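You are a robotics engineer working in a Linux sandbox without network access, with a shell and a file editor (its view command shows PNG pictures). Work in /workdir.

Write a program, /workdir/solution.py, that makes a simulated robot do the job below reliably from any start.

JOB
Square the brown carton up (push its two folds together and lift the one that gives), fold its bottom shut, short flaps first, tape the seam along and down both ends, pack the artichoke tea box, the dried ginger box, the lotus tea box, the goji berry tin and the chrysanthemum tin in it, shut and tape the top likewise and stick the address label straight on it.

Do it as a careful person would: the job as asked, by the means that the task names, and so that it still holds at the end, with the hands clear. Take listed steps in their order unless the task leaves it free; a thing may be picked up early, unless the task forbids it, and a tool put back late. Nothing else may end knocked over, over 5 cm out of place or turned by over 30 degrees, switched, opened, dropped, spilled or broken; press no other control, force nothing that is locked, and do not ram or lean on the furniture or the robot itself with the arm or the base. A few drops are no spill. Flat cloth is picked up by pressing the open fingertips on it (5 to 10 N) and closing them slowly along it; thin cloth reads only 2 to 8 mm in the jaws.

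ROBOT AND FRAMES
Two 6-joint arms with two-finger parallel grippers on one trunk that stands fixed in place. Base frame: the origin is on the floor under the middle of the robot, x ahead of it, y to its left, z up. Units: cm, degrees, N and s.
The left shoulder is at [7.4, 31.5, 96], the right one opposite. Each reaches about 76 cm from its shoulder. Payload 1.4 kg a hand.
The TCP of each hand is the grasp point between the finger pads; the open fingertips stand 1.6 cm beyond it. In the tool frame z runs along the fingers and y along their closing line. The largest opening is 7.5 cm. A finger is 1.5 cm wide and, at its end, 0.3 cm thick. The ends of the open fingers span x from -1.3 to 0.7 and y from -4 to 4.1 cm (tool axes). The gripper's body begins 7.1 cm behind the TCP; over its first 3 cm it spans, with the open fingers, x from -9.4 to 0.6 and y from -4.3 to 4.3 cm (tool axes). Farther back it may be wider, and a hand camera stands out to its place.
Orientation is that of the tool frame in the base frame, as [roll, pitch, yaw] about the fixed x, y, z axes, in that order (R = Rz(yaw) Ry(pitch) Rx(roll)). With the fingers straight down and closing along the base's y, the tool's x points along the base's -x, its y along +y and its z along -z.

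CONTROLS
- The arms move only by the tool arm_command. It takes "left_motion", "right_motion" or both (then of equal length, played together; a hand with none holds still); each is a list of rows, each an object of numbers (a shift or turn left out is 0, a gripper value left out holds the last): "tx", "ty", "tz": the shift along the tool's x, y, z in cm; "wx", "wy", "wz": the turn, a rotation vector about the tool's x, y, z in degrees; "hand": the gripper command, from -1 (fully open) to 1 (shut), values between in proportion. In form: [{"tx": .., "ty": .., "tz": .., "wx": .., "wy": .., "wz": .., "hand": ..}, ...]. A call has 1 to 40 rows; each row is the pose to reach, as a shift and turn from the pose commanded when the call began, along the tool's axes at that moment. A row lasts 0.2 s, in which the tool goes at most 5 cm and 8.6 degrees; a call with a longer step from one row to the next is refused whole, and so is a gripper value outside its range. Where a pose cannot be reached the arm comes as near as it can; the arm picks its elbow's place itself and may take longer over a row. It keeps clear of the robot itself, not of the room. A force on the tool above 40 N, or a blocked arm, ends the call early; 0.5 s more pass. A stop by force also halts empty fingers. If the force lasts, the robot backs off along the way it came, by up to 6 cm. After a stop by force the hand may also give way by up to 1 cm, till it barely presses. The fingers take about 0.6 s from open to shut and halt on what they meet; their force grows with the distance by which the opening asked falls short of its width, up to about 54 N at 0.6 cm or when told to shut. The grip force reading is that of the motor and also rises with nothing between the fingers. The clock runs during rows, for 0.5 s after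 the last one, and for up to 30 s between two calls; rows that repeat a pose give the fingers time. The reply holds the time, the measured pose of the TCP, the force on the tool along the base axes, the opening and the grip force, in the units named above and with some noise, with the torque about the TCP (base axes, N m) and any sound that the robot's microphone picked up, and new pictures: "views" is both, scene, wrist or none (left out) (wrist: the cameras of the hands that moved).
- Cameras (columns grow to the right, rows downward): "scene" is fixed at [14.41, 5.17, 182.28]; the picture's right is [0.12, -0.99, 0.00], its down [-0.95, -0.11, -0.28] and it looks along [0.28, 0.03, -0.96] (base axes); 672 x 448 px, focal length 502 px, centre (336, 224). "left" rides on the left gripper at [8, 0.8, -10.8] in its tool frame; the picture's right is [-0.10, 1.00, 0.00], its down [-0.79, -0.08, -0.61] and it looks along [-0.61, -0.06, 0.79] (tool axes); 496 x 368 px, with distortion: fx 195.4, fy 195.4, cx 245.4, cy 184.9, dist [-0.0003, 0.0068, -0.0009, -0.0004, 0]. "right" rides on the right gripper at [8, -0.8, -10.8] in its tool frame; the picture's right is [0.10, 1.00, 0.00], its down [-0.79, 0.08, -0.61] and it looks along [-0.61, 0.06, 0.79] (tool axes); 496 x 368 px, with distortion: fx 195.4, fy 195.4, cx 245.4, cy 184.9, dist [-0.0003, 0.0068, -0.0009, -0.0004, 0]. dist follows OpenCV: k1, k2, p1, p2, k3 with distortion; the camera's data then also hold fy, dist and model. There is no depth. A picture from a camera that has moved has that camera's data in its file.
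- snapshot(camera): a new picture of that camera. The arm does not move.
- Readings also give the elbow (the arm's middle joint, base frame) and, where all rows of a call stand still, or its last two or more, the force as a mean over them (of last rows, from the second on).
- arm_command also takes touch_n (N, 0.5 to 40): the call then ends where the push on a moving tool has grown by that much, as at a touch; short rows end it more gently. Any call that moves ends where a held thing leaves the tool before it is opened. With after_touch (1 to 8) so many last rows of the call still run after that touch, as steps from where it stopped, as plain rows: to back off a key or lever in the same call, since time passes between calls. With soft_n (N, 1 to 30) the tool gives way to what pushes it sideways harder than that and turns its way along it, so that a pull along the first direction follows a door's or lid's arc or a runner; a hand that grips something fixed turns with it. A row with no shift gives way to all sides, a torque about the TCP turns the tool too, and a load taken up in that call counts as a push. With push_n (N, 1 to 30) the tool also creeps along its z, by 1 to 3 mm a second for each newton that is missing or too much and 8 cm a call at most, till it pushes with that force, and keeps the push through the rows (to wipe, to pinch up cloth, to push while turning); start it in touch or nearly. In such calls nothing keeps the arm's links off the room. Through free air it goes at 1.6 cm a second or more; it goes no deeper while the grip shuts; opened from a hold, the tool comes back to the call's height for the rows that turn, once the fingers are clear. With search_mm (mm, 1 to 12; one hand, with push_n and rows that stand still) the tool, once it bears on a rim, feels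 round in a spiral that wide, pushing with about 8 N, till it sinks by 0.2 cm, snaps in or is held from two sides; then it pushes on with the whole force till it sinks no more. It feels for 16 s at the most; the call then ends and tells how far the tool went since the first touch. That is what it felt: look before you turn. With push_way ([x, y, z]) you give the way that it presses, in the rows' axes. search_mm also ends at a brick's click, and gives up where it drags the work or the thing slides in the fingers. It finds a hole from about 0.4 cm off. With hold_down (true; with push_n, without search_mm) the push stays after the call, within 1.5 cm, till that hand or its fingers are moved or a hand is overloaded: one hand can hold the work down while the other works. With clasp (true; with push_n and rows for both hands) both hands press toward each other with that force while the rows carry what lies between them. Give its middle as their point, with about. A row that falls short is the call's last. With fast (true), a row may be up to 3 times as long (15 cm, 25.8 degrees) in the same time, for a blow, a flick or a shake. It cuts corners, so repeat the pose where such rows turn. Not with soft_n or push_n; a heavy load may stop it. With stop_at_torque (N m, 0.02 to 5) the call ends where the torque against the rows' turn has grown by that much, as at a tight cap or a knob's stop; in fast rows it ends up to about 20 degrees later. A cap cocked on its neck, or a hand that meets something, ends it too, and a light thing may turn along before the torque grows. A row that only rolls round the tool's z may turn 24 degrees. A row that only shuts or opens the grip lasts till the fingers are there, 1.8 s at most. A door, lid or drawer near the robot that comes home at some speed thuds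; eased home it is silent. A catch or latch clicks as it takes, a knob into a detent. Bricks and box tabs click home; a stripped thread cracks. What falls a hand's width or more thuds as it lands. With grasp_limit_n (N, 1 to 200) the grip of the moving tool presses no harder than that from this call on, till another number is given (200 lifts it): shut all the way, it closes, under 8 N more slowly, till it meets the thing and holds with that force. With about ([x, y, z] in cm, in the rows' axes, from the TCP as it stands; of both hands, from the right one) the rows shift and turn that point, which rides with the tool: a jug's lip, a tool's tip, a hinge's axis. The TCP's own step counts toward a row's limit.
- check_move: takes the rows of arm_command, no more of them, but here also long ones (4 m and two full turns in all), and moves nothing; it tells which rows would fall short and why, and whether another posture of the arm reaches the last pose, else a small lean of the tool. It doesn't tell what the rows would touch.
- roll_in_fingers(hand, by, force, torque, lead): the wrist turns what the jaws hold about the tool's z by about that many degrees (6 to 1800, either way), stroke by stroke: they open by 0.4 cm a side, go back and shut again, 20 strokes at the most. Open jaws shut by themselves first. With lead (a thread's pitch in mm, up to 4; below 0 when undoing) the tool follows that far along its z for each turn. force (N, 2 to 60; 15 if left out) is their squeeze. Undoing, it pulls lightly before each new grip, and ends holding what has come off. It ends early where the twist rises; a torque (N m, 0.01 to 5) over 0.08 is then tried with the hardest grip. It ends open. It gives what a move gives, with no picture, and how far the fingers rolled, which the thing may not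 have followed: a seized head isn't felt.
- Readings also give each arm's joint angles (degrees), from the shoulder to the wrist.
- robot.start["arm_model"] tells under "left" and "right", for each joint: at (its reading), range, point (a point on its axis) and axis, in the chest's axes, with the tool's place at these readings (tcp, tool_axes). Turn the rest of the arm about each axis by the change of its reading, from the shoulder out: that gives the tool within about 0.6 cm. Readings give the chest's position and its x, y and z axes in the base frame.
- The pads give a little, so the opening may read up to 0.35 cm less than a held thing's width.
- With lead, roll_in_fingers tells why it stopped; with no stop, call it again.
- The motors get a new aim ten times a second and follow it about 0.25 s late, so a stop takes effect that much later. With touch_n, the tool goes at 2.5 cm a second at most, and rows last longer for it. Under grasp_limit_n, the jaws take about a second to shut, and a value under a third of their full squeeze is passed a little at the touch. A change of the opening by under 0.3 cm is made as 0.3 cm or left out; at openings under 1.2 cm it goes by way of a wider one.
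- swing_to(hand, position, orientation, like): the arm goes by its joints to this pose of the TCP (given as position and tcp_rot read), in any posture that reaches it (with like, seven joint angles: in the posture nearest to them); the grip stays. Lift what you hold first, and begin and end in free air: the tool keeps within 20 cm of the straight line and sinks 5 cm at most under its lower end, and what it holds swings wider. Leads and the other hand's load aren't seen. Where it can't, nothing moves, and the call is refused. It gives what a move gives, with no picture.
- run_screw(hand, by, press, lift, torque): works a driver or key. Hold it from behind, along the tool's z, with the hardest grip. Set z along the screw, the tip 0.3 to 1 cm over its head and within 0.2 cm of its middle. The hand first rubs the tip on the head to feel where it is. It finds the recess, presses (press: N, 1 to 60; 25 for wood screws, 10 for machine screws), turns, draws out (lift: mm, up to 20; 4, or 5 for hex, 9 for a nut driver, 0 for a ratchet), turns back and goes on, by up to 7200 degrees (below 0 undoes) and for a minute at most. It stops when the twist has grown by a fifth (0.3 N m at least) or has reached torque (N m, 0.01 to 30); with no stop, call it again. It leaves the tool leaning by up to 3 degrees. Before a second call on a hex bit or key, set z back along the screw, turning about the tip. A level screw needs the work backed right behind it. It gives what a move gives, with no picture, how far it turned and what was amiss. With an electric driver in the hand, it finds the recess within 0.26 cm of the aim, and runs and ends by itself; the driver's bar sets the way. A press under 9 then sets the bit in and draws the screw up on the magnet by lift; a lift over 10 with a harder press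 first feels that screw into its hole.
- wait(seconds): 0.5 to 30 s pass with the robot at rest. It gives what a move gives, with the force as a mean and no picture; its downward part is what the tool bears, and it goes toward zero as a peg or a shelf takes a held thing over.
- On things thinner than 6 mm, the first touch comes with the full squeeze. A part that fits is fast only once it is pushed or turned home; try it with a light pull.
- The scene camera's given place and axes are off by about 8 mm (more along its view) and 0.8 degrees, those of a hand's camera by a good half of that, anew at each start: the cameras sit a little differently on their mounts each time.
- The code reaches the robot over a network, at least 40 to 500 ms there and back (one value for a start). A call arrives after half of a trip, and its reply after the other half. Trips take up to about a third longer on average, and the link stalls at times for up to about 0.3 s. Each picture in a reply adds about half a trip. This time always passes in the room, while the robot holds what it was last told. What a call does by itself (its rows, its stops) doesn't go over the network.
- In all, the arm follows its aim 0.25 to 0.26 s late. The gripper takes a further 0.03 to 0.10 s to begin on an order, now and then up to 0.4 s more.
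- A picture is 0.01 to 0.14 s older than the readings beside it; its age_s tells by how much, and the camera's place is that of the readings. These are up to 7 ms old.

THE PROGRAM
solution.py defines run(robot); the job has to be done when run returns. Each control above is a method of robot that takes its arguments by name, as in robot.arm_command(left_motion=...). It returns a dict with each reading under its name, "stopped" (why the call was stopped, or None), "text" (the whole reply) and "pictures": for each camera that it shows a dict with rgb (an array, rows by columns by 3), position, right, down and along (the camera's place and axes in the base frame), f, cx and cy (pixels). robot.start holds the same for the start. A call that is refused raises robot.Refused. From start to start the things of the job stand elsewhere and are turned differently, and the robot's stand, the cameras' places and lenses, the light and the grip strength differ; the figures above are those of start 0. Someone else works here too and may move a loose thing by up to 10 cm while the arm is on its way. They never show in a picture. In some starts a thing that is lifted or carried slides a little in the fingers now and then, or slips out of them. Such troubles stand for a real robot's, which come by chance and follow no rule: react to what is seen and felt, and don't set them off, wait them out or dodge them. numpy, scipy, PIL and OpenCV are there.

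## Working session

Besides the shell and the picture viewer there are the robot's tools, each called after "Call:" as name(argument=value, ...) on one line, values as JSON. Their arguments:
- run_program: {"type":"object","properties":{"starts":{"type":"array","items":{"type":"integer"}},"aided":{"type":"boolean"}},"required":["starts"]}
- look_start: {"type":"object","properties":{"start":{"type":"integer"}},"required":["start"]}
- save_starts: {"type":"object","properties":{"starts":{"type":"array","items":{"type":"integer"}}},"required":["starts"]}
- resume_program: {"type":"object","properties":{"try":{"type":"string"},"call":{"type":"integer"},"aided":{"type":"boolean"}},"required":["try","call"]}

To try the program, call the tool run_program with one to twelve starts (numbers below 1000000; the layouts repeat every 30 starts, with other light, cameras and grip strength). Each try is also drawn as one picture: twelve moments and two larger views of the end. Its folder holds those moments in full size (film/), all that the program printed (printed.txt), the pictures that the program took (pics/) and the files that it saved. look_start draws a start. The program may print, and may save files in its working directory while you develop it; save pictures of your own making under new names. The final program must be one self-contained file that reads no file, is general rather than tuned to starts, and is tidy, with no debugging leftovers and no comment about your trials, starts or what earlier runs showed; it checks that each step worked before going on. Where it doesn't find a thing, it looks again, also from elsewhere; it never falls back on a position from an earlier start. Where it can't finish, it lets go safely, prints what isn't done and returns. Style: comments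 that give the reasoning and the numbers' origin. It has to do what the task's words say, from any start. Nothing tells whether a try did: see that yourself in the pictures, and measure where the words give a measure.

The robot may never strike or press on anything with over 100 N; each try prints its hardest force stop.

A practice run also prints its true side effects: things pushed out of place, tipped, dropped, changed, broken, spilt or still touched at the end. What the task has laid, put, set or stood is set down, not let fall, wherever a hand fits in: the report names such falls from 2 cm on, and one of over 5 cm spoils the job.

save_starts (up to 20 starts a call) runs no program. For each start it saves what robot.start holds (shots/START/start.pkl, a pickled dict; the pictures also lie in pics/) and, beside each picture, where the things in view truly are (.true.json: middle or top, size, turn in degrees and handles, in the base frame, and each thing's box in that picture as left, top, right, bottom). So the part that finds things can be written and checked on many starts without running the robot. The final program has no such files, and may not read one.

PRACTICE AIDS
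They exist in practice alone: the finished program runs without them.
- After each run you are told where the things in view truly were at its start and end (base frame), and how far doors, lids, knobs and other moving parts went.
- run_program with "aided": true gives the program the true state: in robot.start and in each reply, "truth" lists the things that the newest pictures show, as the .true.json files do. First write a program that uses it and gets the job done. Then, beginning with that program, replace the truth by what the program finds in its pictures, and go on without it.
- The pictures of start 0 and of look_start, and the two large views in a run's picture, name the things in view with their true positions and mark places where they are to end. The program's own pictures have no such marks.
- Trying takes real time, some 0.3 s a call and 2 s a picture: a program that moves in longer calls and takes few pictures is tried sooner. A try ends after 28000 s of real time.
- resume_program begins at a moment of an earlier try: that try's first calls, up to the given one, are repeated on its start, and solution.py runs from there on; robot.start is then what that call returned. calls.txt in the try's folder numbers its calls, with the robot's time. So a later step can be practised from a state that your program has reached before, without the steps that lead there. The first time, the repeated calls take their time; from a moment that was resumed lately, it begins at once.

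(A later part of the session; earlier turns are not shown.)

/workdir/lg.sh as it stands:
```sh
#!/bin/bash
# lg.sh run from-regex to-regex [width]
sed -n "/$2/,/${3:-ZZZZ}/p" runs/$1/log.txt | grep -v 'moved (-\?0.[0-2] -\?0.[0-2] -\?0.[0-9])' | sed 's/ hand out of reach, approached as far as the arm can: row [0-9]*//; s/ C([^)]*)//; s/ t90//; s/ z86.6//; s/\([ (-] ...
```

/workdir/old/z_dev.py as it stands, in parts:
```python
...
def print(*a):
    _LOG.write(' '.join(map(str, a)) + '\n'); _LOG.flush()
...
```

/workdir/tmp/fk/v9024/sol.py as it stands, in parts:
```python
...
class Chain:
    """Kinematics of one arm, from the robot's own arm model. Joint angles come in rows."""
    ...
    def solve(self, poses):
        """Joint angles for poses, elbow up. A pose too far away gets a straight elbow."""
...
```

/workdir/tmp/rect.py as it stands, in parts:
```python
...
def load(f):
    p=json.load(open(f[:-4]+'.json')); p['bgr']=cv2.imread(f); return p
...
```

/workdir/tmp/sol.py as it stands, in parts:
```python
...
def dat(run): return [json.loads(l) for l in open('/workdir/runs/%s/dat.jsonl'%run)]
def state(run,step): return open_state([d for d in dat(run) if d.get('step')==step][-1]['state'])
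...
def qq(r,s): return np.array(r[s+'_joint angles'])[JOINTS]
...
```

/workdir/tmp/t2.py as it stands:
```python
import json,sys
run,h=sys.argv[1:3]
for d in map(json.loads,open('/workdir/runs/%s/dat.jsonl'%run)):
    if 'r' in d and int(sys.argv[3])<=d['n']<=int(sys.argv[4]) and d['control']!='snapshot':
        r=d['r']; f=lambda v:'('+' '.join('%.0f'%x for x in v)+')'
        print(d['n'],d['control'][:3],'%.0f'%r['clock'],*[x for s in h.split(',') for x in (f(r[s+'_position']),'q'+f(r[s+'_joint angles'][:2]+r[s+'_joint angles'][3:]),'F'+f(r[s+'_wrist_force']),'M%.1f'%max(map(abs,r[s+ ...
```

```bash
cd /workdir; for s in 2 0; do echo "== $s"; sed -n '/== 2 G/,$p' runs/030_start$s/log.txt | cut -c1-190; done; for s in 26 7; do echo "== $s"; sed -n '/== 2 L/,$p' runs/030_start$s/log.txt | cut -c1-190; done; grep -h "blocked" runs/02[5-9]*/log.txt | cut -c1-100 | head -20; sed -n 1,3p runs/030_start2/calls.txt | cut -c1-200; sed -n 14,17p runs/030_start2/calls.txt | cut -c1-300
```

```text
== 2
== 2 G: call 44, clock 76, cpu 5.8
grasp lotus tea box (0, 0) ease 0.1
47  see lotus  q0.80/59  (47.3 22.8 76.8 -4.0) D(1.1 -0.6 -0.0 -1.0)
49 grip |l(0.1 0.1 0.2) w4.52 D(0.5 -0.3 -0.9) t0 (7.6 28.3 2.8) y84 t0 bw=178
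50 up |l(-0.3 0.2 -0.5) w4.52 D(0.5 -0.3 -0.9) t0 (7.1 28.5 8.9) y84 t1 bw=178
52  see lotus  q0.90/35  slid(0.3 -0.0 0.2 0.0 -0.4 -0.2)
57 back |l(-0.1 0.0 -0.3) w7.19 D(0.5 -0.4 -0.9) t0 (7.6 28.3 2.8) y84 t0 bw=178
grasp goji berry tin (285, 10) ease 1.2
60  see goji b q0.50/47 0/2 (58.8 34.6 76.6 6.0) D(1.4 -0.7 0.2 -0.0)
62 grip |l(0.1 -0.1 0.5) w5.25 D(0.7 -0.3 -1.1) t0 (20.0 39.7 2.9) y82 t3 bw=178
63 up |l(-0.3 -0.2 -0.7) w5.21 D(0.7 -0.3 -1.1) t0 (19.6 39.7 8.3) y82 t3 bw=178
65  see goji b q0.44/23 0/2 slid(0.3 0.0 0.3 -0.0 0.8 0.0)
70 back |l(-0.1 -0.0 -0.5) D(0.8 -0.3 -1.1) t0 (19.9 39.9 2.8) y82 t0 bw=178
grasp artichoke tea box (0, 0) ease 0.9
73  see artich q0.87/56  (47.9 37.7 76.6 -3.5) D(1.7 -0.7 0.2 -1.5)
75 grip |l(-0.0 -0.1 0.2) w4.52 D(0.8 -0.3 -1.1) t0 (9.4 42.9 2.8) y83 t0 bw=178
76 up |l(-0.3 -0.1 -0.6) w4.52 D(0.8 -0.3 -1.1) t0 (9.1 42.8 8.8) y83 t1 bw=178
78  see artich q0.86/33  slid(0.2 0.0 0.2 0.1 -0.3 0.0)
83 back |l(-0.0 0.1 -0.2) w7.19 D(0.8 -0.3 -1.1) t0 (9.5 42.9 2.8) y83 t0 bw=178
grasp chrysanthemum tin (105, 0) ease 1.0
86  see chrysa q0.66/31 1/2 (58.5 24.6 76.6 -0.0) D(0.9 -0.7 0.2 -0.0)
88 grip |l(-0.0 0.0 0.3) w5.21 D(0.8 -0.3 -1.1) t0 (20.0 30.0 2.8) y84 t0 bw=178
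89 up |l(1.1 -0.0 1.4) w5.21 D(0.8 -0.3 -1.1) t0 (19.6 30.0 9.3) y84 t1 bw=178
91  see chrysa q0.24/11 1/2 slid(-2.5 -0.0 0.3 0.1 -7.0 0.2)
96 back |l(2.5 0.1 1.3) D(0.8 -0.3 -1.2) t0 (21.1 27.6 2.8) y84 t0 bw=178
== end: call 97, clock 163, cpu 16.4
== 0
== 2 G: call 44, clock 65, cpu 6.1
grasp lotus tea box (0, 0) ease 1.0
47  see lotus  q0.67/64 0/2 (50.9 36.4 76.8 -90.3) D(-0.4 -0.1 0.0 -0.7)
49 grip |l(-0.1 0.0 0.0) w4.49 D(-0.7 0.3 -0.5) t0 (11.3 38.8 2.8) y-12 t0 bw=178
50 up |l(-0.1 0.1 -0.6) w4.49 D(-0.7 0.3 -0.5) t0 (11.4 38.8 9.1) y-12 t1 bw=178
52  see lotus  q0.89/32  slid(0.1 -0.0 0.1 -0.0 -0.1 -0.1)
57 back |l(-0.2 0.0 -0.5) w7.20 D(-0.7 0.3 -0.5) t0 (11.3 38.8 2.8) y-12 t0 bw=178
grasp goji berry tin (30, 0) ease 2.2
60  see goji b q0.49/43 0/2 (63.5 25.6 76.6 -3.0) D(-0.6 -0.2 0.2 -0.0)
62 grip |l(-0.0 -0.0 0.2) w5.17 D(-0.7 0.3 -0.5) t0 (21.6 25.5 2.8) y-12 t0 bw=178
63 up |l(-0.4 0.2 -1.0) w5.17 D(-0.7 0.3 -0.5) t0 (21.2 25.6 8.5) y-12 t1 bw=178
65  see goji b q0.79/18  slid(-0.1 0.0 0.3 -0.1 -0.4 0.0)
70 back |l(-0.1 -0.1 -0.6) D(-0.6 0.3 -0.4) t0 (21.2 25.5 2.8) y-12 t0 bw=178
grasp artichoke tea box (180, -20) ease 0.1
73  see artich q0.54/56 0/2 (65.6 36.5 76.7 -90.3) D(-0.3 -0.4 0.1 -0.7)
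75 grip |l(0.4 -0.2 0.8) w5.29 D(-0.6 0.3 -0.5) t0 (26.6 35.5 2.8) y-12 t1 bw=178
76 up |l(-0.2 -0.2 -0.6) w4.94 D(-0.6 0.3 -0.5) t0 (26.1 35.6 7.9) y-11 t2 bw=178
78  see artich q0.63/9 1/2 slid(-2.6 0.0 -0.7 0.1 7.1 -0.0)
   >> 82  left hand out of reach, approached as far as the arm can: row 1 (row 1: the arm can't take that pose from this posture; short by 0.0 cm and 3.0 degrees)
83 back |l(-0.2 -0.1 -0.6) w7.24 D(-0.6 0.3 -0.5) t0 (27.6 34.5 2.8) y-14 t0 bw=178
grasp chrysanthemum tin (45, 0) ease 1.4
87  see chrysa q0.74/33 1/2 (53.4 25.7 76.5 3.0) D(-0.5 -0.2 0.3 0.0)
89 grip |l(-0.1 -0.0 0.1) w5.12 D(-0.6 0.2 -0.6) t0 (11.8 27.8 2.8) y-12 t0 bw=178
90 up |l(-0.1 0.0 -0.7) w5.12 D(-0.6 0.2 -0.6) t0 (11.9 27.8 8.9) y-12 t0 bw=178
92  see chrysa q0.54/17 0/2 slid(-0.1 -0.0 0.0 0.0 -0.2 -0.0)
97 back |l(-0.1 0.1 -0.4) D(-0.6 0.2 -0.6) t0 (11.8 27.8 2.8) y-12 t0 bw=178
== end: call 98, clock 147, cpu 18.6
== 26
== 2 L: call 39, clock 69, cpu 9.6
grasp label 0 ease 5.5
43  see addres q0.92/51  (57.2 -31.6 81.5 -0.5) D(0.5 0.1 0.0 0.5)
46 label |r(0.3 0.1 1.4) D(0.5 0.0 0.9) t0 (18.6 -21.2 8.2) y18 t0 
49 peeled |r(0.0 0.0 0.0) D(0.5 0.0 0.9) t0 (13.5 -22.6 13.2) y18 t38 
53  see carton q0.68/222  (46.7 -5.8 -18.0) sh92 f[1,0,1,2] D(0.4 0.2 1.0) t0 
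53 over |l(0.1 0.4 0.1) |r(0.2 -0.5 -0.0) D(0.4 0.2 1.0) t0 (-2.6 3.4 22.7) y57 t40 
56 down |l(0.2 0.3 0.2) |r(0.1 -0.0 0.1) D(0.4 0.2 1.0) t0 (-2.7 3.6 19.0) y58 t38 
59 down |l(0.2 0.3 0.2) |r(0.1 -0.1 0.3) D(0.4 0.2 1.0) t0 (-2.4 4.2 18.0) y58 t25 
62 down |l(0.2 0.3 0.2) |r(0.0 0.1 0.2) D(0.4 0.3 1.0) t0 (-2.8 4.0 17.0) y58 t10 
65 down |l(0.2 0.3 0.2) |r(0.3 0.4 1.2) D(0.6 0.4 1.0) t0 (-2.6 4.3 16.5) y59 t1 
66 held |l(0.0 0.2 0.2) |r(0.3 0.5 1.2) D(0.6 0.4 1.0) t0 (-2.5 4.2 16.5) y58 t0 
71 free |l(0.0 0.1 0.2) |r(0.1 0.0 -0.4) w1.22 D(0.6 0.3 1.0) t0 (-2.7 4.0 15.7) y58 t0 
77 smoothed |l(0.2 0.3 -0.5) D(-4.3 2.4 16.0) t0 (-7.3 1.2 13.8) y74 t0 bw=120
== end: call 83, clock 137, cpu 12.4
== 7
== 2 L: call 39, clock 72, cpu 10.2
grasp label 12 ease 2.1
43  see addres q0.94/72  (40.8 -35.5 81.5 23.0) D(1.0 0.2 0.0 1.0)
46 label |r(-0.0 -0.3 1.1) D(0.8 0.0 0.3) t0 (-0.5 -31.3 7.5) y19 t0 
49 peeled |r(-0.0 0.1 -0.1) D(0.8 0.0 0.3) t0 (-0.5 -31.3 7.5) y19 t0 
53  see carton q0.74/254  (41.1 -3.6 4.8) sh92 f[1,1,1,0] D(0.8 0.1 0.2) t0 
53 over |l(-0.5 -0.1 0.2) |r(-0.5 -0.3 -0.1) D(0.8 0.1 0.2) t0 (-0.5 -31.3 7.5) y19 t0 
56 down |l(-0.5 -0.0 0.1) |r(-0.1 -0.1 0.1) D(0.8 0.1 0.2) t0 (-0.5 -31.3 7.5) y19 t0 
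59 down |l(-0.5 -0.0 0.1) |r(0.0 0.1 0.2) D(0.8 0.1 0.2) t0 (-0.5 -31.3 7.5) y19 t0 
62 down |l(-0.5 -0.0 0.1) |r(0.1 -0.0 0.2) D(0.8 0.1 0.2) t0 (-0.5 -31.3 7.5) y19 t0 
65 down |l(-0.5 -0.0 0.1) |r(0.4 0.3 1.4) D(0.9 0.2 0.2) t0 (-0.5 -31.3 7.5) y19 t0 
66 held |l(-0.0 0.0 0.4) |r(0.4 0.3 1.4) D(0.9 0.2 0.2) t0 (-0.5 -31.3 7.5) y19 t0 
71 free |l(-0.0 -0.0 0.4) |r(-0.1 -0.0 -0.2) w1.20 D(0.9 0.2 0.2) t0 (-0.5 -31.3 7.5) y19 t0 
77 smoothed |l(-0.1 0.1 -0.4) D(-3.6 1.1 15.2) t0 (-0.5 -31.3 7.5) y19 t0 bw=119
== end: call 83, clock 147, cpu 12.8
   >> 96 stopped in row 9 (right hand): the arm was blocked (hand on something outside); the command
   >> 155 stopped in row 9 (right hand): the arm was blocked (hand on something outside); the comman
   >> 78 stopped in row 8 (left hand): the arm was blocked; the commanded pose is now the measured o
   >> 136 stopped in row 17 (left hand): the arm was blocked; the commanded pose is now the measured
   >> 138 stopped in row 1 (left hand): the arm was blocked; the commanded pose is now the measured 
   >> 123 stopped in row 18 (left hand): the arm was blocked; the commanded pose is now the measured
   >> 124 stopped in row 5 (left hand): the arm was blocked; the commanded pose is now the measured 
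   >> 125 stopped in row 2 (left hand): the arm was blocked; the commanded pose is now the measured 
   >> 126 stopped in row 5 (left hand): the arm was blocked; the commanded pose is now the measured 
   >> 127 stopped in row 1 (left hand): the arm was blocked; the commanded pose is now the measured 
   >> 130 stopped in row 7 (left hand): the arm was blocked; the commanded pose is now the measured 
   >> 157 stopped in row 5 (left hand): the arm was blocked; the commanded pose is now the measured 
   >> 159 stopped in row 5 (left hand): the arm was blocked; the commanded pose is now the measured 
   >> 162 stopped in row 1 (left hand): the arm was blocked; the commanded pose is now the measured 
   >> 191 stopped in row 18 (left hand): the arm was blocked; the commanded pose is now the measured
   >> 195 stopped in row 1 (left hand): the arm was blocked; the commanded pose is now the measured 
   >> 197 stopped in row 5 (left hand): the arm was blocked; the commanded pose is now the measured 
   >> 199 stopped in row 2 (left hand): the arm was blocked; the commanded pose is now the measured 
   >> 201 stopped in row 5 (left hand): the arm was blocked; the commanded pose is now the measured 
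1 1.4 s wait
2 3.8 s arm_command
3 4.1 s snapshot
14 28.7 s wait
15 30.6 s arm_command
16 32.1 s arm_command
17 33.5 s arm_command
```

```bash
cd /workdir; cat tmp/pics.py | head -20; cat tmp/mo.py | head -20; for s in 7 26; do python3 tmp/pics.py 030_start$s 42-49; done
```

```text
"""pics.py RUN N1 N2 ... -> file names of the pictures taken at those calls"""
import sys,json,glob
run=sys.argv[1]; D=[json.loads(l) for l in open('/workdir/runs/%s/dat.jsonl'%run)]
P=[d for d in D if 'pic' in d]; F=sorted(glob.glob('/workdir/runs/%s/pics/*.png'%run))
F=[f for f in F if not f.split('/')[-1].startswith('000_')]
m={d['n']:f for d,f in zip(P,F)}
for a in sys.argv[2:]:
    if '-' in a: lo,hi=map(int,a.split('-')); print(*[f for n,f in m.items() if lo<=n<=hi])
    else: print(m[int(a)])
import cv2, numpy as np, sys, os
# usage: mo.py out cols scale files...
out,cols,sc=sys.argv[1],int(sys.argv[2]),float(sys.argv[3])
ims=[]
for f in sys.argv[4:]:
    im=cv2.imread(f); 
    ims.append((im,os.path.basename(f)[:-4]))
h=int(max(i.shape[0] for i,_ in ims)*sc); w=int(max(i.shape[1] for i,_ in ims)*sc)
rows=(len(ims)+cols-1)//cols
M=np.zeros((rows*h,cols*w,3),np.uint8)
for k,(im,n) in enumerate(ims):
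    im=cv2.resize(im,None,fx=sc,fy=sc,interpolation=cv2.INTER_AREA if sc<1 else cv2.INTER_CUBIC)[:h,:w]
    cv2.putText(im,n,(3,13),0,0.45,(0,255,255),1,cv2.LINE_AA)
    M[k//cols*h:k//cols*h+im.shape[0],k%cols*w:k%cols*w+im.shape[1]]=im
cv2.imwrite(out,M)
/workdir/runs/030_start7/pics/050_scene.png /workdir/runs/030_start7/pics/051_right.png /workdir/runs/030_start7/pics/054_scene.png /workdir/runs/030_start7/pics/056_scene.png /workdir/runs/030_start7/pics/057_right.png
/workdir/runs/030_start26/pics/050_scene.png /workdir/runs/030_start26/pics/051_right.png /workdir/runs/030_start26/pics/054_scene.png /workdir/runs/030_start26/pics/056_scene.png /workdir/runs/030_start26/pics/057_right.png
```

```bash
cd /workdir; python3 tmp/mo.py tmp/m.png 3 0.8 runs/030_start7/pics/{051_right,057_right,054_scene}.png runs/030_start26/pics/{051_right,057_right,056_scene}.png; python3 tmp/t2.py 030_start7 right 43 48; python3 tmp/t2.py 030_start26 right 43 48
```

```text
44 arm 81 (36 -39 81) q(-39 15 156 -30 57 56) F(-12 -4 8) M0.2
45 arm 82 (37 -39 82) q(-39 15 156 -33 55 57) F(-9 -3 8) M0.1
47 arm 86 (33 -40 90) q(-47 -10 150 6 52 47) F(-0 -0 -1) M0.0
44 arm 76 (52 -32 82) q(-11 41 142 -70 80 82) F(-1 0 0) M0.1
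45 arm 78 (52 -32 83) q(-11 41 142 -72 79 83) F(-3 -1 3) M0.2
47 arm 81 (48 -32 91) q(-13 12 151 -49 79 82) F(2 0 -2) M0.1
```

View /workdir/tmp/m.png

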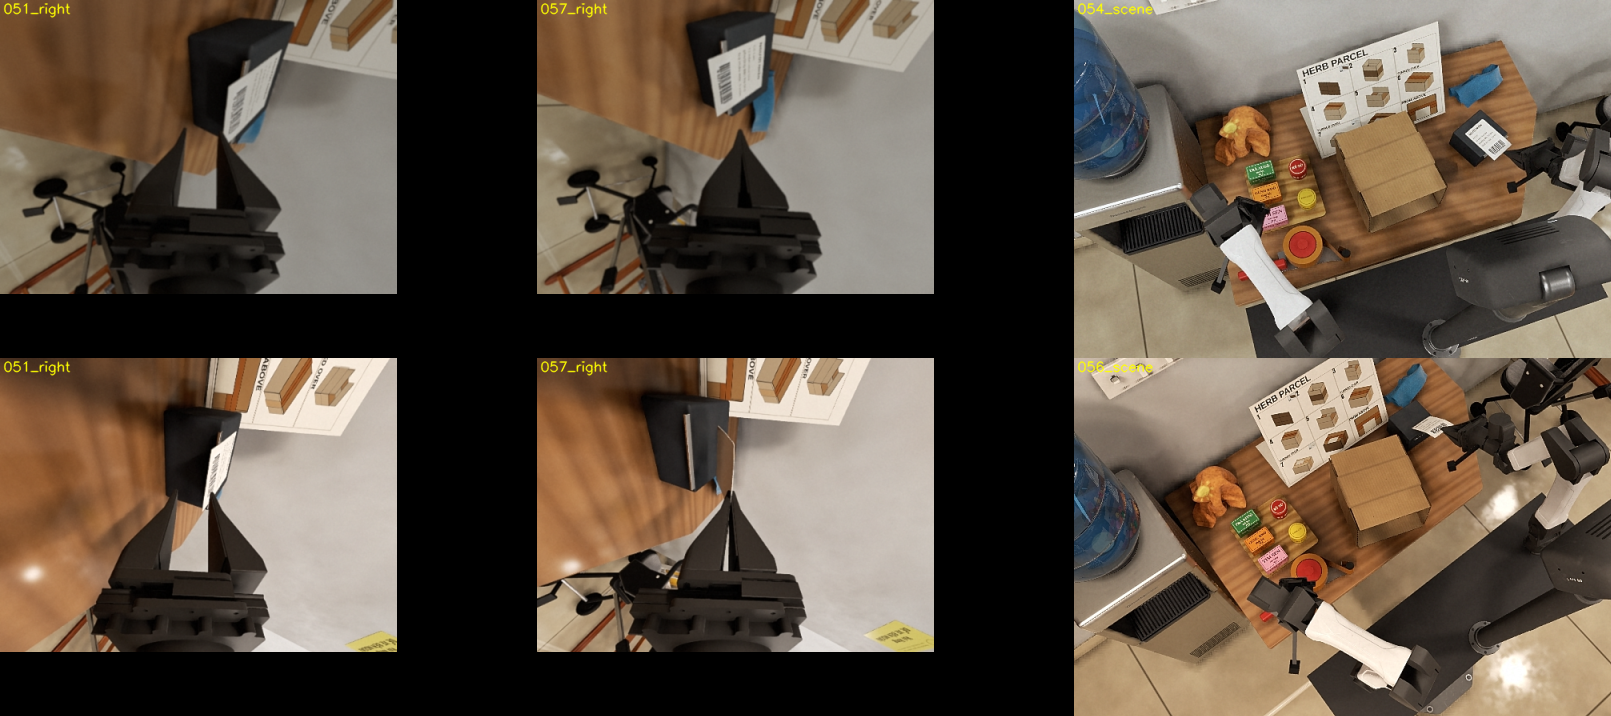

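```bash
cd /workdir; python3 - <<'E'
import json,glob,numpy as np
for run in ('030_start7','030_start26'):
    D=[json.loads(l) for l in open('runs/%s/dat.jsonl'%run)]
    for d in D:
        if 'r' in d and d['n'] in (42,44,45,47,48,49):
            for t in d['r'].get('truth',[]):
                if 'label' in t['name']: print(run,d['n'],{k:v for k,v in t.items() if k!='box'})
            if 'right_position' in d['r']: print(d['n'],d['r']['right_position'],d['r']['right_tcp_rot'],d['r']['right_width'],d['r']['right_grip_force'],d['extra'])
E
python3 - <<'E'
import cv2
a=cv2.imread('/workdir/runs/030_start26/pics/051_right.png')[40:230,170:330]; b=cv2.imread('/workdir/runs/030_start26/pics/057_right.png')[20:210,130:290]; c=cv2.imread('/workdir/runs/030_start7/pics/051_right.png')[10:200,220:380]
import numpy as np
cv2.imwrite('/workdir/tmp/m.png',cv2.resize(np.clip(np.hstack([a,b,c]).astype(float)**0.8*3.2,0,255).astype(np.uint8),None,fx=3,fy=3,interpolation=cv2.INTER_CUBIC))
E
```

```text
030_start7 42 {'name': 'address label', 'centre': [41.8, -35.3, 81.5], 'size': [7.6, 11.4, 0.0], 'yaw': -66.0, 'tilt': 0, 'foot_top_z': [81.4, 81.6]}
030_start7 42 {'name': 'label feeder', 'centre': [44.2, -34.3, 77.7], 'size': [12.0, 11.8, 7.5], 'yaw': -66.0, 'tilt': 0, 'foot_top_z': [74.0, 81.5]}
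030_start7 44 {'name': 'address label', 'centre': [43.2, -34.8, 81.5], 'size': [7.6, 11.4, 0.0], 'yaw': -66.0, 'tilt': 0, 'foot_top_z': [81.4, 81.6]}
030_start7 44 {'name': 'label feeder', 'centre': [45.5, -33.8, 77.7], 'size': [12.0, 11.8, 7.5], 'yaw': -66.0, 'tilt': 0, 'foot_top_z': [74.0, 81.5]}
44 [35.79, -38.57, 81.46] [130.8, -0.3, 97.0] 2.98 0.1 []
030_start7 45 {'name': 'address label', 'centre': [43.2, -34.8, 81.5], 'size': [7.6, 11.4, 0.0], 'yaw': -66.0, 'tilt': 0, 'foot_top_z': [81.4, 81.6]}
030_start7 45 {'name': 'label feeder', 'centre': [45.6, -33.8, 77.7], 'size': [12.0, 11.8, 7.5], 'yaw': -66.0, 'tilt': 0, 'foot_top_z': [74.0, 81.5]}
45 [36.71, -38.55, 82.47] [127.5, 0.3, 98.3] 0.0 44.1 []
030_start7 47 {'name': 'address label', 'centre': [43.2, -34.8, 81.5], 'size': [7.6, 11.4, 0.0], 'yaw': -66.0, 'tilt': 0, 'foot_top_z': [81.4, 81.6]}
030_start7 47 {'name': 'label feeder', 'centre': [45.6, -33.8, 77.7], 'size': [12.0, 11.8, 7.5], 'yaw': -66.0, 'tilt': 0, 'foot_top_z': [74.0, 81.5]}
47 [32.98, -39.94, 90.17] [130.8, 0.5, 98.3] 0.0 44.5 []
030_start7 48 {'name': 'address label', 'centre': [43.2, -34.8, 81.5], 'size': [7.6, 11.4, 0.0], 'yaw': -66.0, 'tilt': 0, 'foot_top_z': [81.4, 81.6]}
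030_start7 48 {'name': 'label feeder', 'centre': [45.6, -33.8, 77.7], 'size': [12.0, 11.8, 7.5], 'yaw': -66.0, 'tilt': 0, 'foot_top_z': [74.0, 81.5]}
030_start7 49 {'name': 'address label', 'centre': [43.2, -34.8, 81.5], 'size': [7.6, 11.4, 0.0], 'yaw': -66.0, 'tilt': 0, 'foot_top_z': [81.4, 81.6]}
030_start7 49 {'name': 'label feeder', 'centre': [45.6, -33.8, 77.7], 'size': [12.0, 11.8, 7.5], 'yaw': -66.0, 'tilt': 0, 'foot_top_z': [74.0, 81.5]}
030_start26 42 {'name': 'address label', 'centre': [57.7, -31.5, 81.5], 'size': [7.6, 11.4, 0.0], 'yaw': -90.0, 'tilt': 0, 'foot_top_z': [81.4, 81.6]}
030_start26 42 {'name': 'label feeder', 'centre': [60.3, -31.5, 77.7], 'size': [12.0, 11.8, 7.5], 'yaw': -90.0, 'tilt': 0, 'foot_top_z': [74.0, 81.5]}
030_start26 44 {'name': 'address label', 'centre': [57.7, -31.5, 81.5], 'size': [7.6, 11.4, 0.0], 'yaw': -90.0, 'tilt': 0, 'foot_top_z': [81.4, 81.6]}
030_start26 44 {'name': 'label feeder', 'centre': [60.3, -31.5, 77.7], 'size': [12.0, 11.8, 7.5], 'yaw': -90.0, 'tilt': 0, 'foot_top_z': [74.0, 81.5]}
44 [51.77, -31.67, 81.74] [112.5, 3.3, 91.3] 3.01 0.0 []
030_start26 45 {'name': 'address label', 'centre': [57.9, -31.5, 82.2], 'size': [7.6, 11.4, 0.0], 'yaw': -90.0, 'tilt': 0, 'foot_top_z': [81.5, 82.9]}
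030_start26 45 {'name': 'label feeder', 'centre': [60.3, -31.5, 77.7], 'size': [12.0, 11.8, 7.5], 'yaw': -90.0, 'tilt': 0, 'foot_top_z': [74.0, 81.5]}
45 [52.1, -31.7, 82.92] [109.8, 2.9, 91.2] 0.04 51.4 []
030_start26 47 {'name': 'address label', 'centre': [52.7, -31.3, 87.3], 'size': [7.6, 11.4, 0.0], 'yaw': -90.0, 'tilt': 38, 'foot_top_z': [84.0, 90.5]}
030_start26 47 {'name': 'label feeder', 'centre': [60.3, -31.5, 77.7], 'size': [12.0, 11.8, 7.5], 'yaw': -90.0, 'tilt': 0, 'foot_top_z': [74.0, 81.5]}
47 [47.83, -31.62, 90.66] [113.2, 3.0, 91.0] 0.04 50.7 []
030_start26 48 {'name': 'address label', 'centre': [52.6, -31.3, 87.2], 'size': [7.6, 11.4, 0.0], 'yaw': -90.0, 'tilt': 38, 'foot_top_z': [84.0, 90.5]}
030_start26 48 {'name': 'label feeder', 'centre': [60.3, -31.5, 77.7], 'size': [12.0, 11.8, 7.5], 'yaw': -90.0, 'tilt': 0, 'foot_top_z': [74.0, 81.5]}
030_start26 49 {'name': 'address label', 'centre': [52.6, -31.3, 87.2], 'size': [7.6, 11.4, 0.0], 'yaw': -90.0, 'tilt': 38, 'foot_top_z': [84.0, 90.5]}
030_start26 49 {'name': 'label feeder', 'centre': [60.3, -31.5, 77.7], 'size': [12.0, 11.8, 7.5], 'yaw': -90.0, 'tilt': 0, 'foot_top_z': [74.0, 81.5]}
```

View /workdir/tmp/m.png

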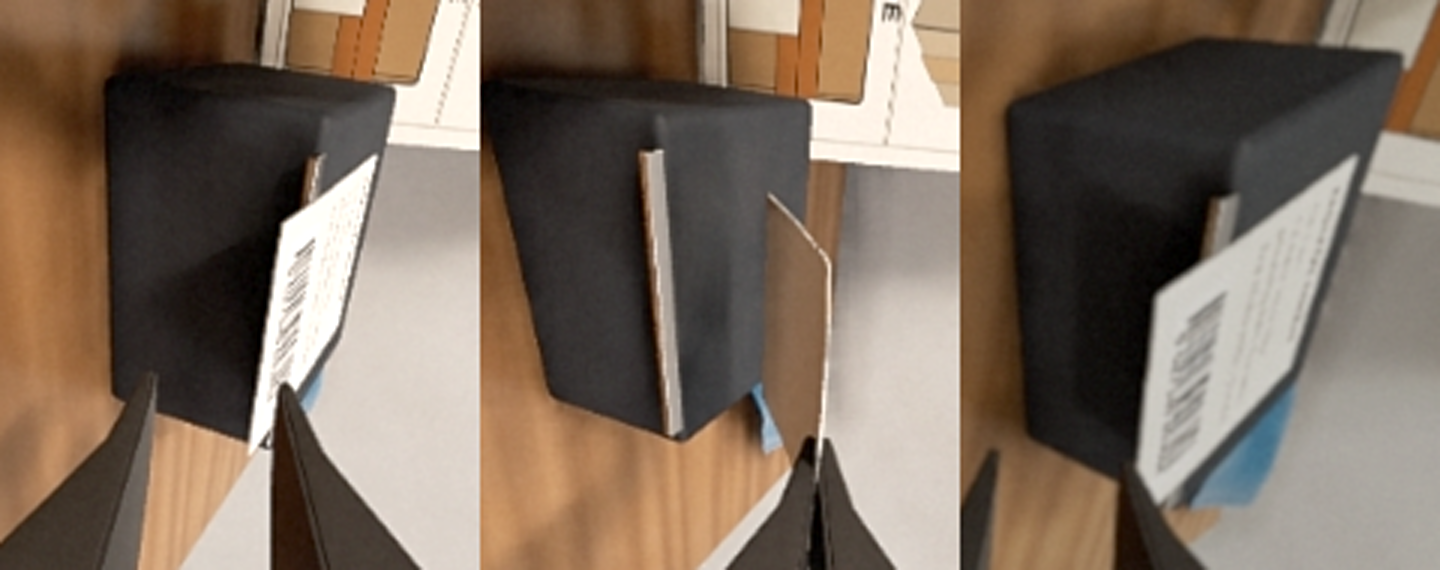

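```bash
cd /workdir; python3 tmp/t2.py 030_start2 left 84 97; python3 - <<'E'
import json
D=[json.loads(l) for l in open('runs/030_start2/dat.jsonl')]
print([d['extra'] for d in D if d.get('extra') and d['n']>80])
exec(open('tmp/sol.py').read())
import pickle
s=pickle.load(open('shots/2/start.pkl','rb')); c=Chain(s,'left'); print(c.low,c.high); c=Chain(s,'right'); print(c.low,c.high)
E
cat tmp/sol.py
```

```text
84 arm 143 (60 24 86) q(2 62 38 72 90 102) F(-10 -1 -2) M0.1
87 arm 148 (61 24 79) q(2 66 47 59 90 105) F(2 -1 1) M0.0
88 arm 150 (61 24 79) q(2 66 46 60 90 105) F(-4 0 0) M0.1
89 arm 152 (62 24 87) q(2 63 35 71 90 105) F(-11 1 -2) M0.2
92 arm 156 (63 21 87) q(3 65 33 70 84 106) F(6 -0 -0) M0.2
93 arm 158 (62 22 78) q(2 68 46 58 84 106) F(-0 -0 -1) M0.1
94 arm 159 (62 21 79) q(2 68 45 57 83 106) F(11 0 1) M0.1
95 arm 160 (62 21 79) q(2 68 45 58 83 106) F(2 -0 -0) M0.1
96 arm 162 (64 22 90) q(2 63 32 70 83 106) F(-11 -1 -2) M0.4
97 wai 163 (63 21 89) q(2 64 32 70 83 106) F(-9 -0 -3) M0.4
[['taken'], ['taken'], ['taken'], ['taken']]
import sys,pickle,importlib.util,numpy as np,os,json
os.makedirs('/workdir/tmp/fk/x',exist_ok=True); os.chdir('/workdir/tmp/fk/x')
sp=importlib.util.spec_from_file_location('sol','/workdir/solution.py'); S=importlib.util.module_from_spec(sp); sp.loader.exec_module(S)
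globals().update({k:getattr(S,k) for k in dir(S) if not k.startswith('__')})
np.set_printoptions(precision=1)
st=pickle.load(open('/workdir/shots/29/start.pkl','rb')); K={h:Chain(st,h) for h in SIDES}
def dat(run): return [json.loads(l) for l in open('/workdir/runs/%s/dat.jsonl'%run)]
def state(run,step): return open_state([d for d in dat(run) if d.get('step')==step][-1]['state'])
def replies(run): return {d['n']:d['r'] for d in dat(run) if 'r' in d}
def rd(r,s): return Pose(r[s+'_position'],Rotation.from_euler('xyz',r[s+'_tcp_rot'],degrees=True).as_matrix())
def qq(r,s): return np.array(r[s+'_joint angles'])[JOINTS]
class _R:
    class Refused(Exception): pass
def job_at(run,step): return resumed_job(_R(),state(run,step))
  File "<stdin>", line 6, in <module>
FileNotFoundError: [Errno 2] No such file or directory: 'shots/2/start.pkl'
```

```bash
cd /workdir; python3 - <<'E'
exec(open('tmp/sol.py').read())
d=state('030_start2',3); a=d['arms']; print('fault',a['fault']); 
for k in ('aim','goal','read'): print(k,a[k]['left'].p, Rotation.from_matrix(a[k]['left'].R).as_euler('xyz',degrees=True))
st2=dict(d['model']); c=Chain(st2,'left'); print(c.low,c.high); print(Chain(st2,'right').low,Chain(st2,'right').high)
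print(c.solve([a['goal']['left'],a['aim']['left'],a['read']['left']]), qq(a['reply'],'left'))
E
ls runs/030_start2; sed -n 84,98p runs/030_start2/calls.txt
```

```text
fault {'left': array([-0.8,  1.5, -1.1,  6.6, -0.3,  1. ]), 'right': array([-1.8, -1.5, -0.3,  1.1, -0.8, -1.1])}
aim [61.4 21.4 88.2] [-173.1   -8.6  -77.5]
goal [59.1 22.2 87. ] [179.9  -7.  -74.8]
read [63.5 21.4 89. ] [-167.5  -10.3  -78.4]
[-148.   -88.    23.8  -88.     2.  -118. ] [173. 118. 175.  88. 178. 118.]
[-148.   -88.    23.7  -88.     2.  -118. ] [173. 118. 175.  88. 178. 118.]
[[  1.8  67.2  27.2  83.7  83.3 107. ]
 [  2.5  65.7  28.2  77.2  83.6 106. ]
 [  2.3  63.9  31.4  70.1  83.3 106. ]] [  2.4  63.5  32.2  69.6  83.2 106. ]
calls.txt
dat.jsonl
film
film.png
log.txt
pics
printed.txt
solution.py
84 143.4 s arm_command
85 143.7 s snapshot
86 144.2 s snapshot
87 147.8 s arm_command
88 150.5 s arm_command
89 152.2 s arm_command
90 152.4 s snapshot
91 152.9 s snapshot
92 155.7 s arm_command
93 157.7 s arm_command
94 158.8 s arm_command
95 160.3 s arm_command
96 162.1 s arm_command
97 163.4 s wait
```

```bash
cd /workdir; python3 tmp/mo.py tmp/m.png 2 1 $(python3 tmp/pics.py 030_start2 90 91); python3 tmp/t2.py 030_start2 left 44 83 | awk '{print}' | head -40
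```

```text
44 wai 76 (32 34 85) q(-23 9 128 42 81 67) F(1 -0 -0) M0.0
45 arm 80 (49 23 86) q(11 18 118 4 94 4) F(3 -2 0) M0.1
48 arm 84 (49 22 80) q(12 28 124 -12 94 5) F(0 0 1) M0.0
49 arm 87 (49 22 79) q(12 28 124 -12 94 5) F(1 1 0) M0.1
50 arm 89 (48 22 86) q(12 18 119 3 94 5) F(1 -1 -2) M0.1
53 arm 92 (48 22 87) q(12 17 118 6 94 5) F(-0 0 -2) M0.1
54 arm 94 (49 22 80) q(12 28 123 -10 94 5) F(-1 -0 1) M0.0
55 arm 95 (49 22 80) q(12 28 123 -10 94 5) F(0 1 0) M0.0
56 arm 96 (49 22 80) q(12 28 123 -10 94 5) F(0 0 1) M0.0
57 arm 98 (49 22 88) q(12 16 116 9 94 5) F(0 -1 -2) M0.1
58 arm 101 (61 34 86) q(-10 47 69 41 55 -78) F(-4 -2 -1) M0.1
61 arm 105 (61 34 79) q(-10 54 75 29 56 -80) F(-1 -0 1) M0.1
62 arm 108 (61 34 79) q(-10 54 74 29 56 -80) F(-1 -1 2) M0.0
63 arm 110 (60 34 85) q(-10 50 69 41 56 -80) F(1 0 -2) M0.1
66 arm 113 (60 34 86) q(-10 48 68 43 55 -80) F(1 0 -3) M0.1
67 arm 115 (60 34 79) q(-11 54 74 30 55 -80) F(2 0 0) M0.1
68 arm 116 (60 34 79) q(-11 54 74 30 55 -80) F(0 1 1) M0.1
69 arm 118 (60 34 79) q(-11 54 74 30 55 -80) F(-0 -1 1) M0.1
70 arm 119 (60 34 87) q(-11 48 66 45 55 -80) F(-2 -2 -1) M0.1
71 arm 122 (49 37 85) q(-11 20 117 3 81 -14) F(0 -1 -1) M0.1
74 arm 126 (50 37 79) q(-12 29 122 -11 81 -15) F(-1 1 -0) M0.1
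75 arm 129 (50 37 79) q(-12 29 122 -12 81 -15) F(-1 0 1) M0.1
76 arm 131 (49 37 86) q(-12 20 117 3 81 -15) F(-0 0 -1) M0.0
79 arm 133 (49 37 87) q(-12 19 116 6 81 -15) F(0 -1 -2) M0.1
80 arm 135 (50 37 80) q(-11 29 121 -10 81 -15) F(-1 0 1) M0.1
81 arm 136 (50 37 80) q(-12 29 121 -10 81 -15) F(1 1 1) M0.1
82 arm 138 (50 37 80) q(-12 29 121 -10 81 -15) F(-1 -1 0) M0.1
83 arm 140 (50 38 88) q(-12 18 114 9 81 -15) F(0 -0 -1) M0.1
```

View /workdir/tmp/m.png

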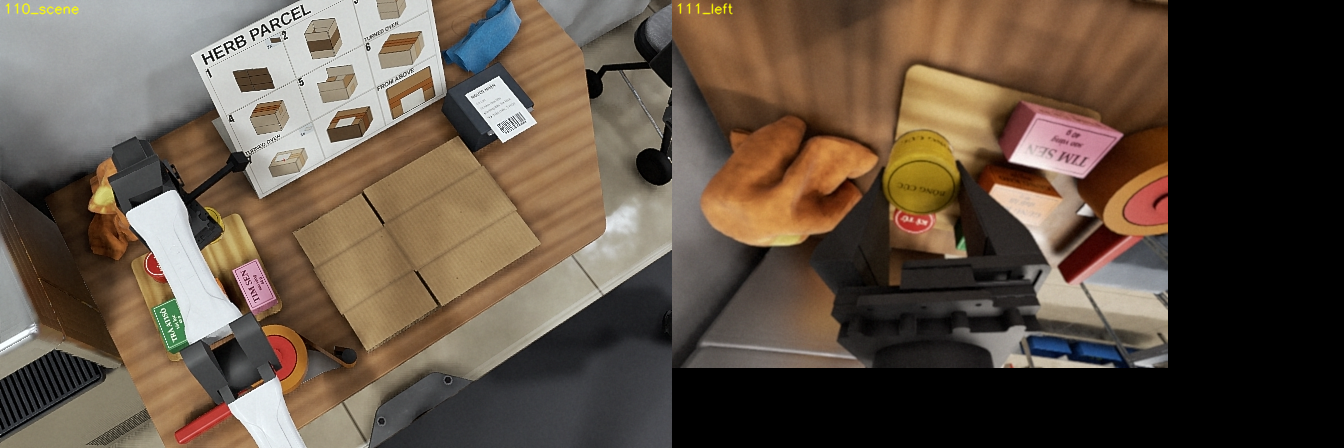

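```bash
cd /workdir; for s in 0 24; do echo == $s; ./lg.sh 029_start$s '== 4' '== 5' 200 | grep -vE "^place|see carton" | head -24; done
```

```text
== 0
== 4 taping the bottom: call 126, clock 182, cpu 24.1
129  see tape g q0.94/166  (34.5 19.9 76.9 -90.8) D(-.4 .2 .0 -.2)
139  see tape g q0.87/136  slid(.1 0 .2 -1.0 .5 .9)
   >> 140  heard: rip
140 tack |l(0 .0 .3) |r(.2 .3 .3) w3.21 D(-.3 -.1 1.3)  (.2 2.3 2.1)
   >> 141  heard: rip, rip
   >> 142  heard: snap
154  see tape g q0.86/100  slid(.1 0 .2 -1.3 .8 .7)
157 before |l(.1 .1 1.0) |r(.1 .2 .2) D(-.3 .2 .5)  (.4 -14.5 -3.1)
   >> 158  heard: rip
158 wall |l(.1 .1 .3) |r(.1 .2 .2) D(-.2 .2 .5)  (.3 -12.4 -3.7)
   >> 159  heard: rip, rip
160 tape |l(.1 -.2 .8) |r(.1 .2 .2) D(-.2 .2 .5)  (.4 -10.4 2.2)
   >> 161  heard: rip, rip, rip
162 tape |l(0 .6 -.2) |r(.1 .2 .2) D(-.2 .2 .5)  (0 3.3 2.0)
   >> 164  heard: rip, rip, rip
166 tape |l(.1 -.8 .5) |r(.1 .1 .2) D(-.2 .2 .5)  (-.1 12.3 -4.2)
   >> 167  heard: snap
tape 9999999999999999999999 843832 487859
TROUBLE the tape does not cover the seam and both ends
tape 9999999999999999999999 972972 999999
192  see tape g q0.94/176  (35.1 19.9 76.9 -88.4) D(-.4 .2 .0 -.6)
202  see tape g q0.83/98  slid(.1 0 .0 -.9 1.0 .4)
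205 before |l(.1 -.1 .7) |r(0 .1 .2) D(-.3 .3 .6)  (.4 -14.6 -3.3)
== 24
== 4 taping the bottom: call 116, clock 195, cpu 23.1
119  see tape g q0.95/187  (33.8 14.9 76.9 -92.2) D(.0 .4 .0 .2)
129  see tape g q0.80/128  slid(.2 .0 -.1 -.8 -.1 .8)
130 tack |l(-.2 .1 -.5) |r(.5 .2 .4) w3.19 D(0 .7 1.6)  (-.5 2.3 1.4)
   >> 131  heard: rip, rip
   >> 132  heard: snap
144  see tape g q0.79/102  slid(.2 .0 -.1 -.7 -.2 .5)
147 before |l(.0 0 .9) |r(-.1 0 .1) D(-.1 .7 .9)  (.4 -14.5 -3.2)
148 wall |l(.1 .3 .4) |r(-.1 0 .1) D(-.2 .7 .9)  (.2 -12.2 -3.6)
   >> 149  heard: rip, rip
150 tape |l(0 -.1 -.4) |r(0 0 .1) D(-.1 .9 .9)  (-.2 -9.9 1.0)
   >> 151  heard: rip, rip, rip, rip
152 tape |l(-.1 .6 -.1) |r(0 0 .1) D(-.1 .9 .9)  (-.1 3.6 .9)
   >> 154  heard: rip, rip, rip
156 tape |l(.2 -1.0 .4) |r(-.1 .2 .2) D(0 .9 .9)  (-.1 12.1 -5.2)
   >> 157  heard: snap
tape 9999999999999999899999 941951 999899
TROUBLE the tape does not cover the seam and both ends
tape 7899999999989999999999 922921 999999
182  see tape g q0.95/193  (34.5 15.0 76.9 -89.9) D(.2 .5 .0 .9)
192  see tape g q0.77/104  slid(.1 .0 -.2 -.5 -.3 .2)
195 before |l(.2 -.2 .9) |r(.1 .1 .2) D(-.1 1.0 1.1)  (.5 -14.7 -3.2)
   >> 196  heard: rip
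196 wall |l(.1 .3 .4) |r(.1 .1 .2) D(-.1 1.0 1.1)  (.3 -12.1 -3.6)
```

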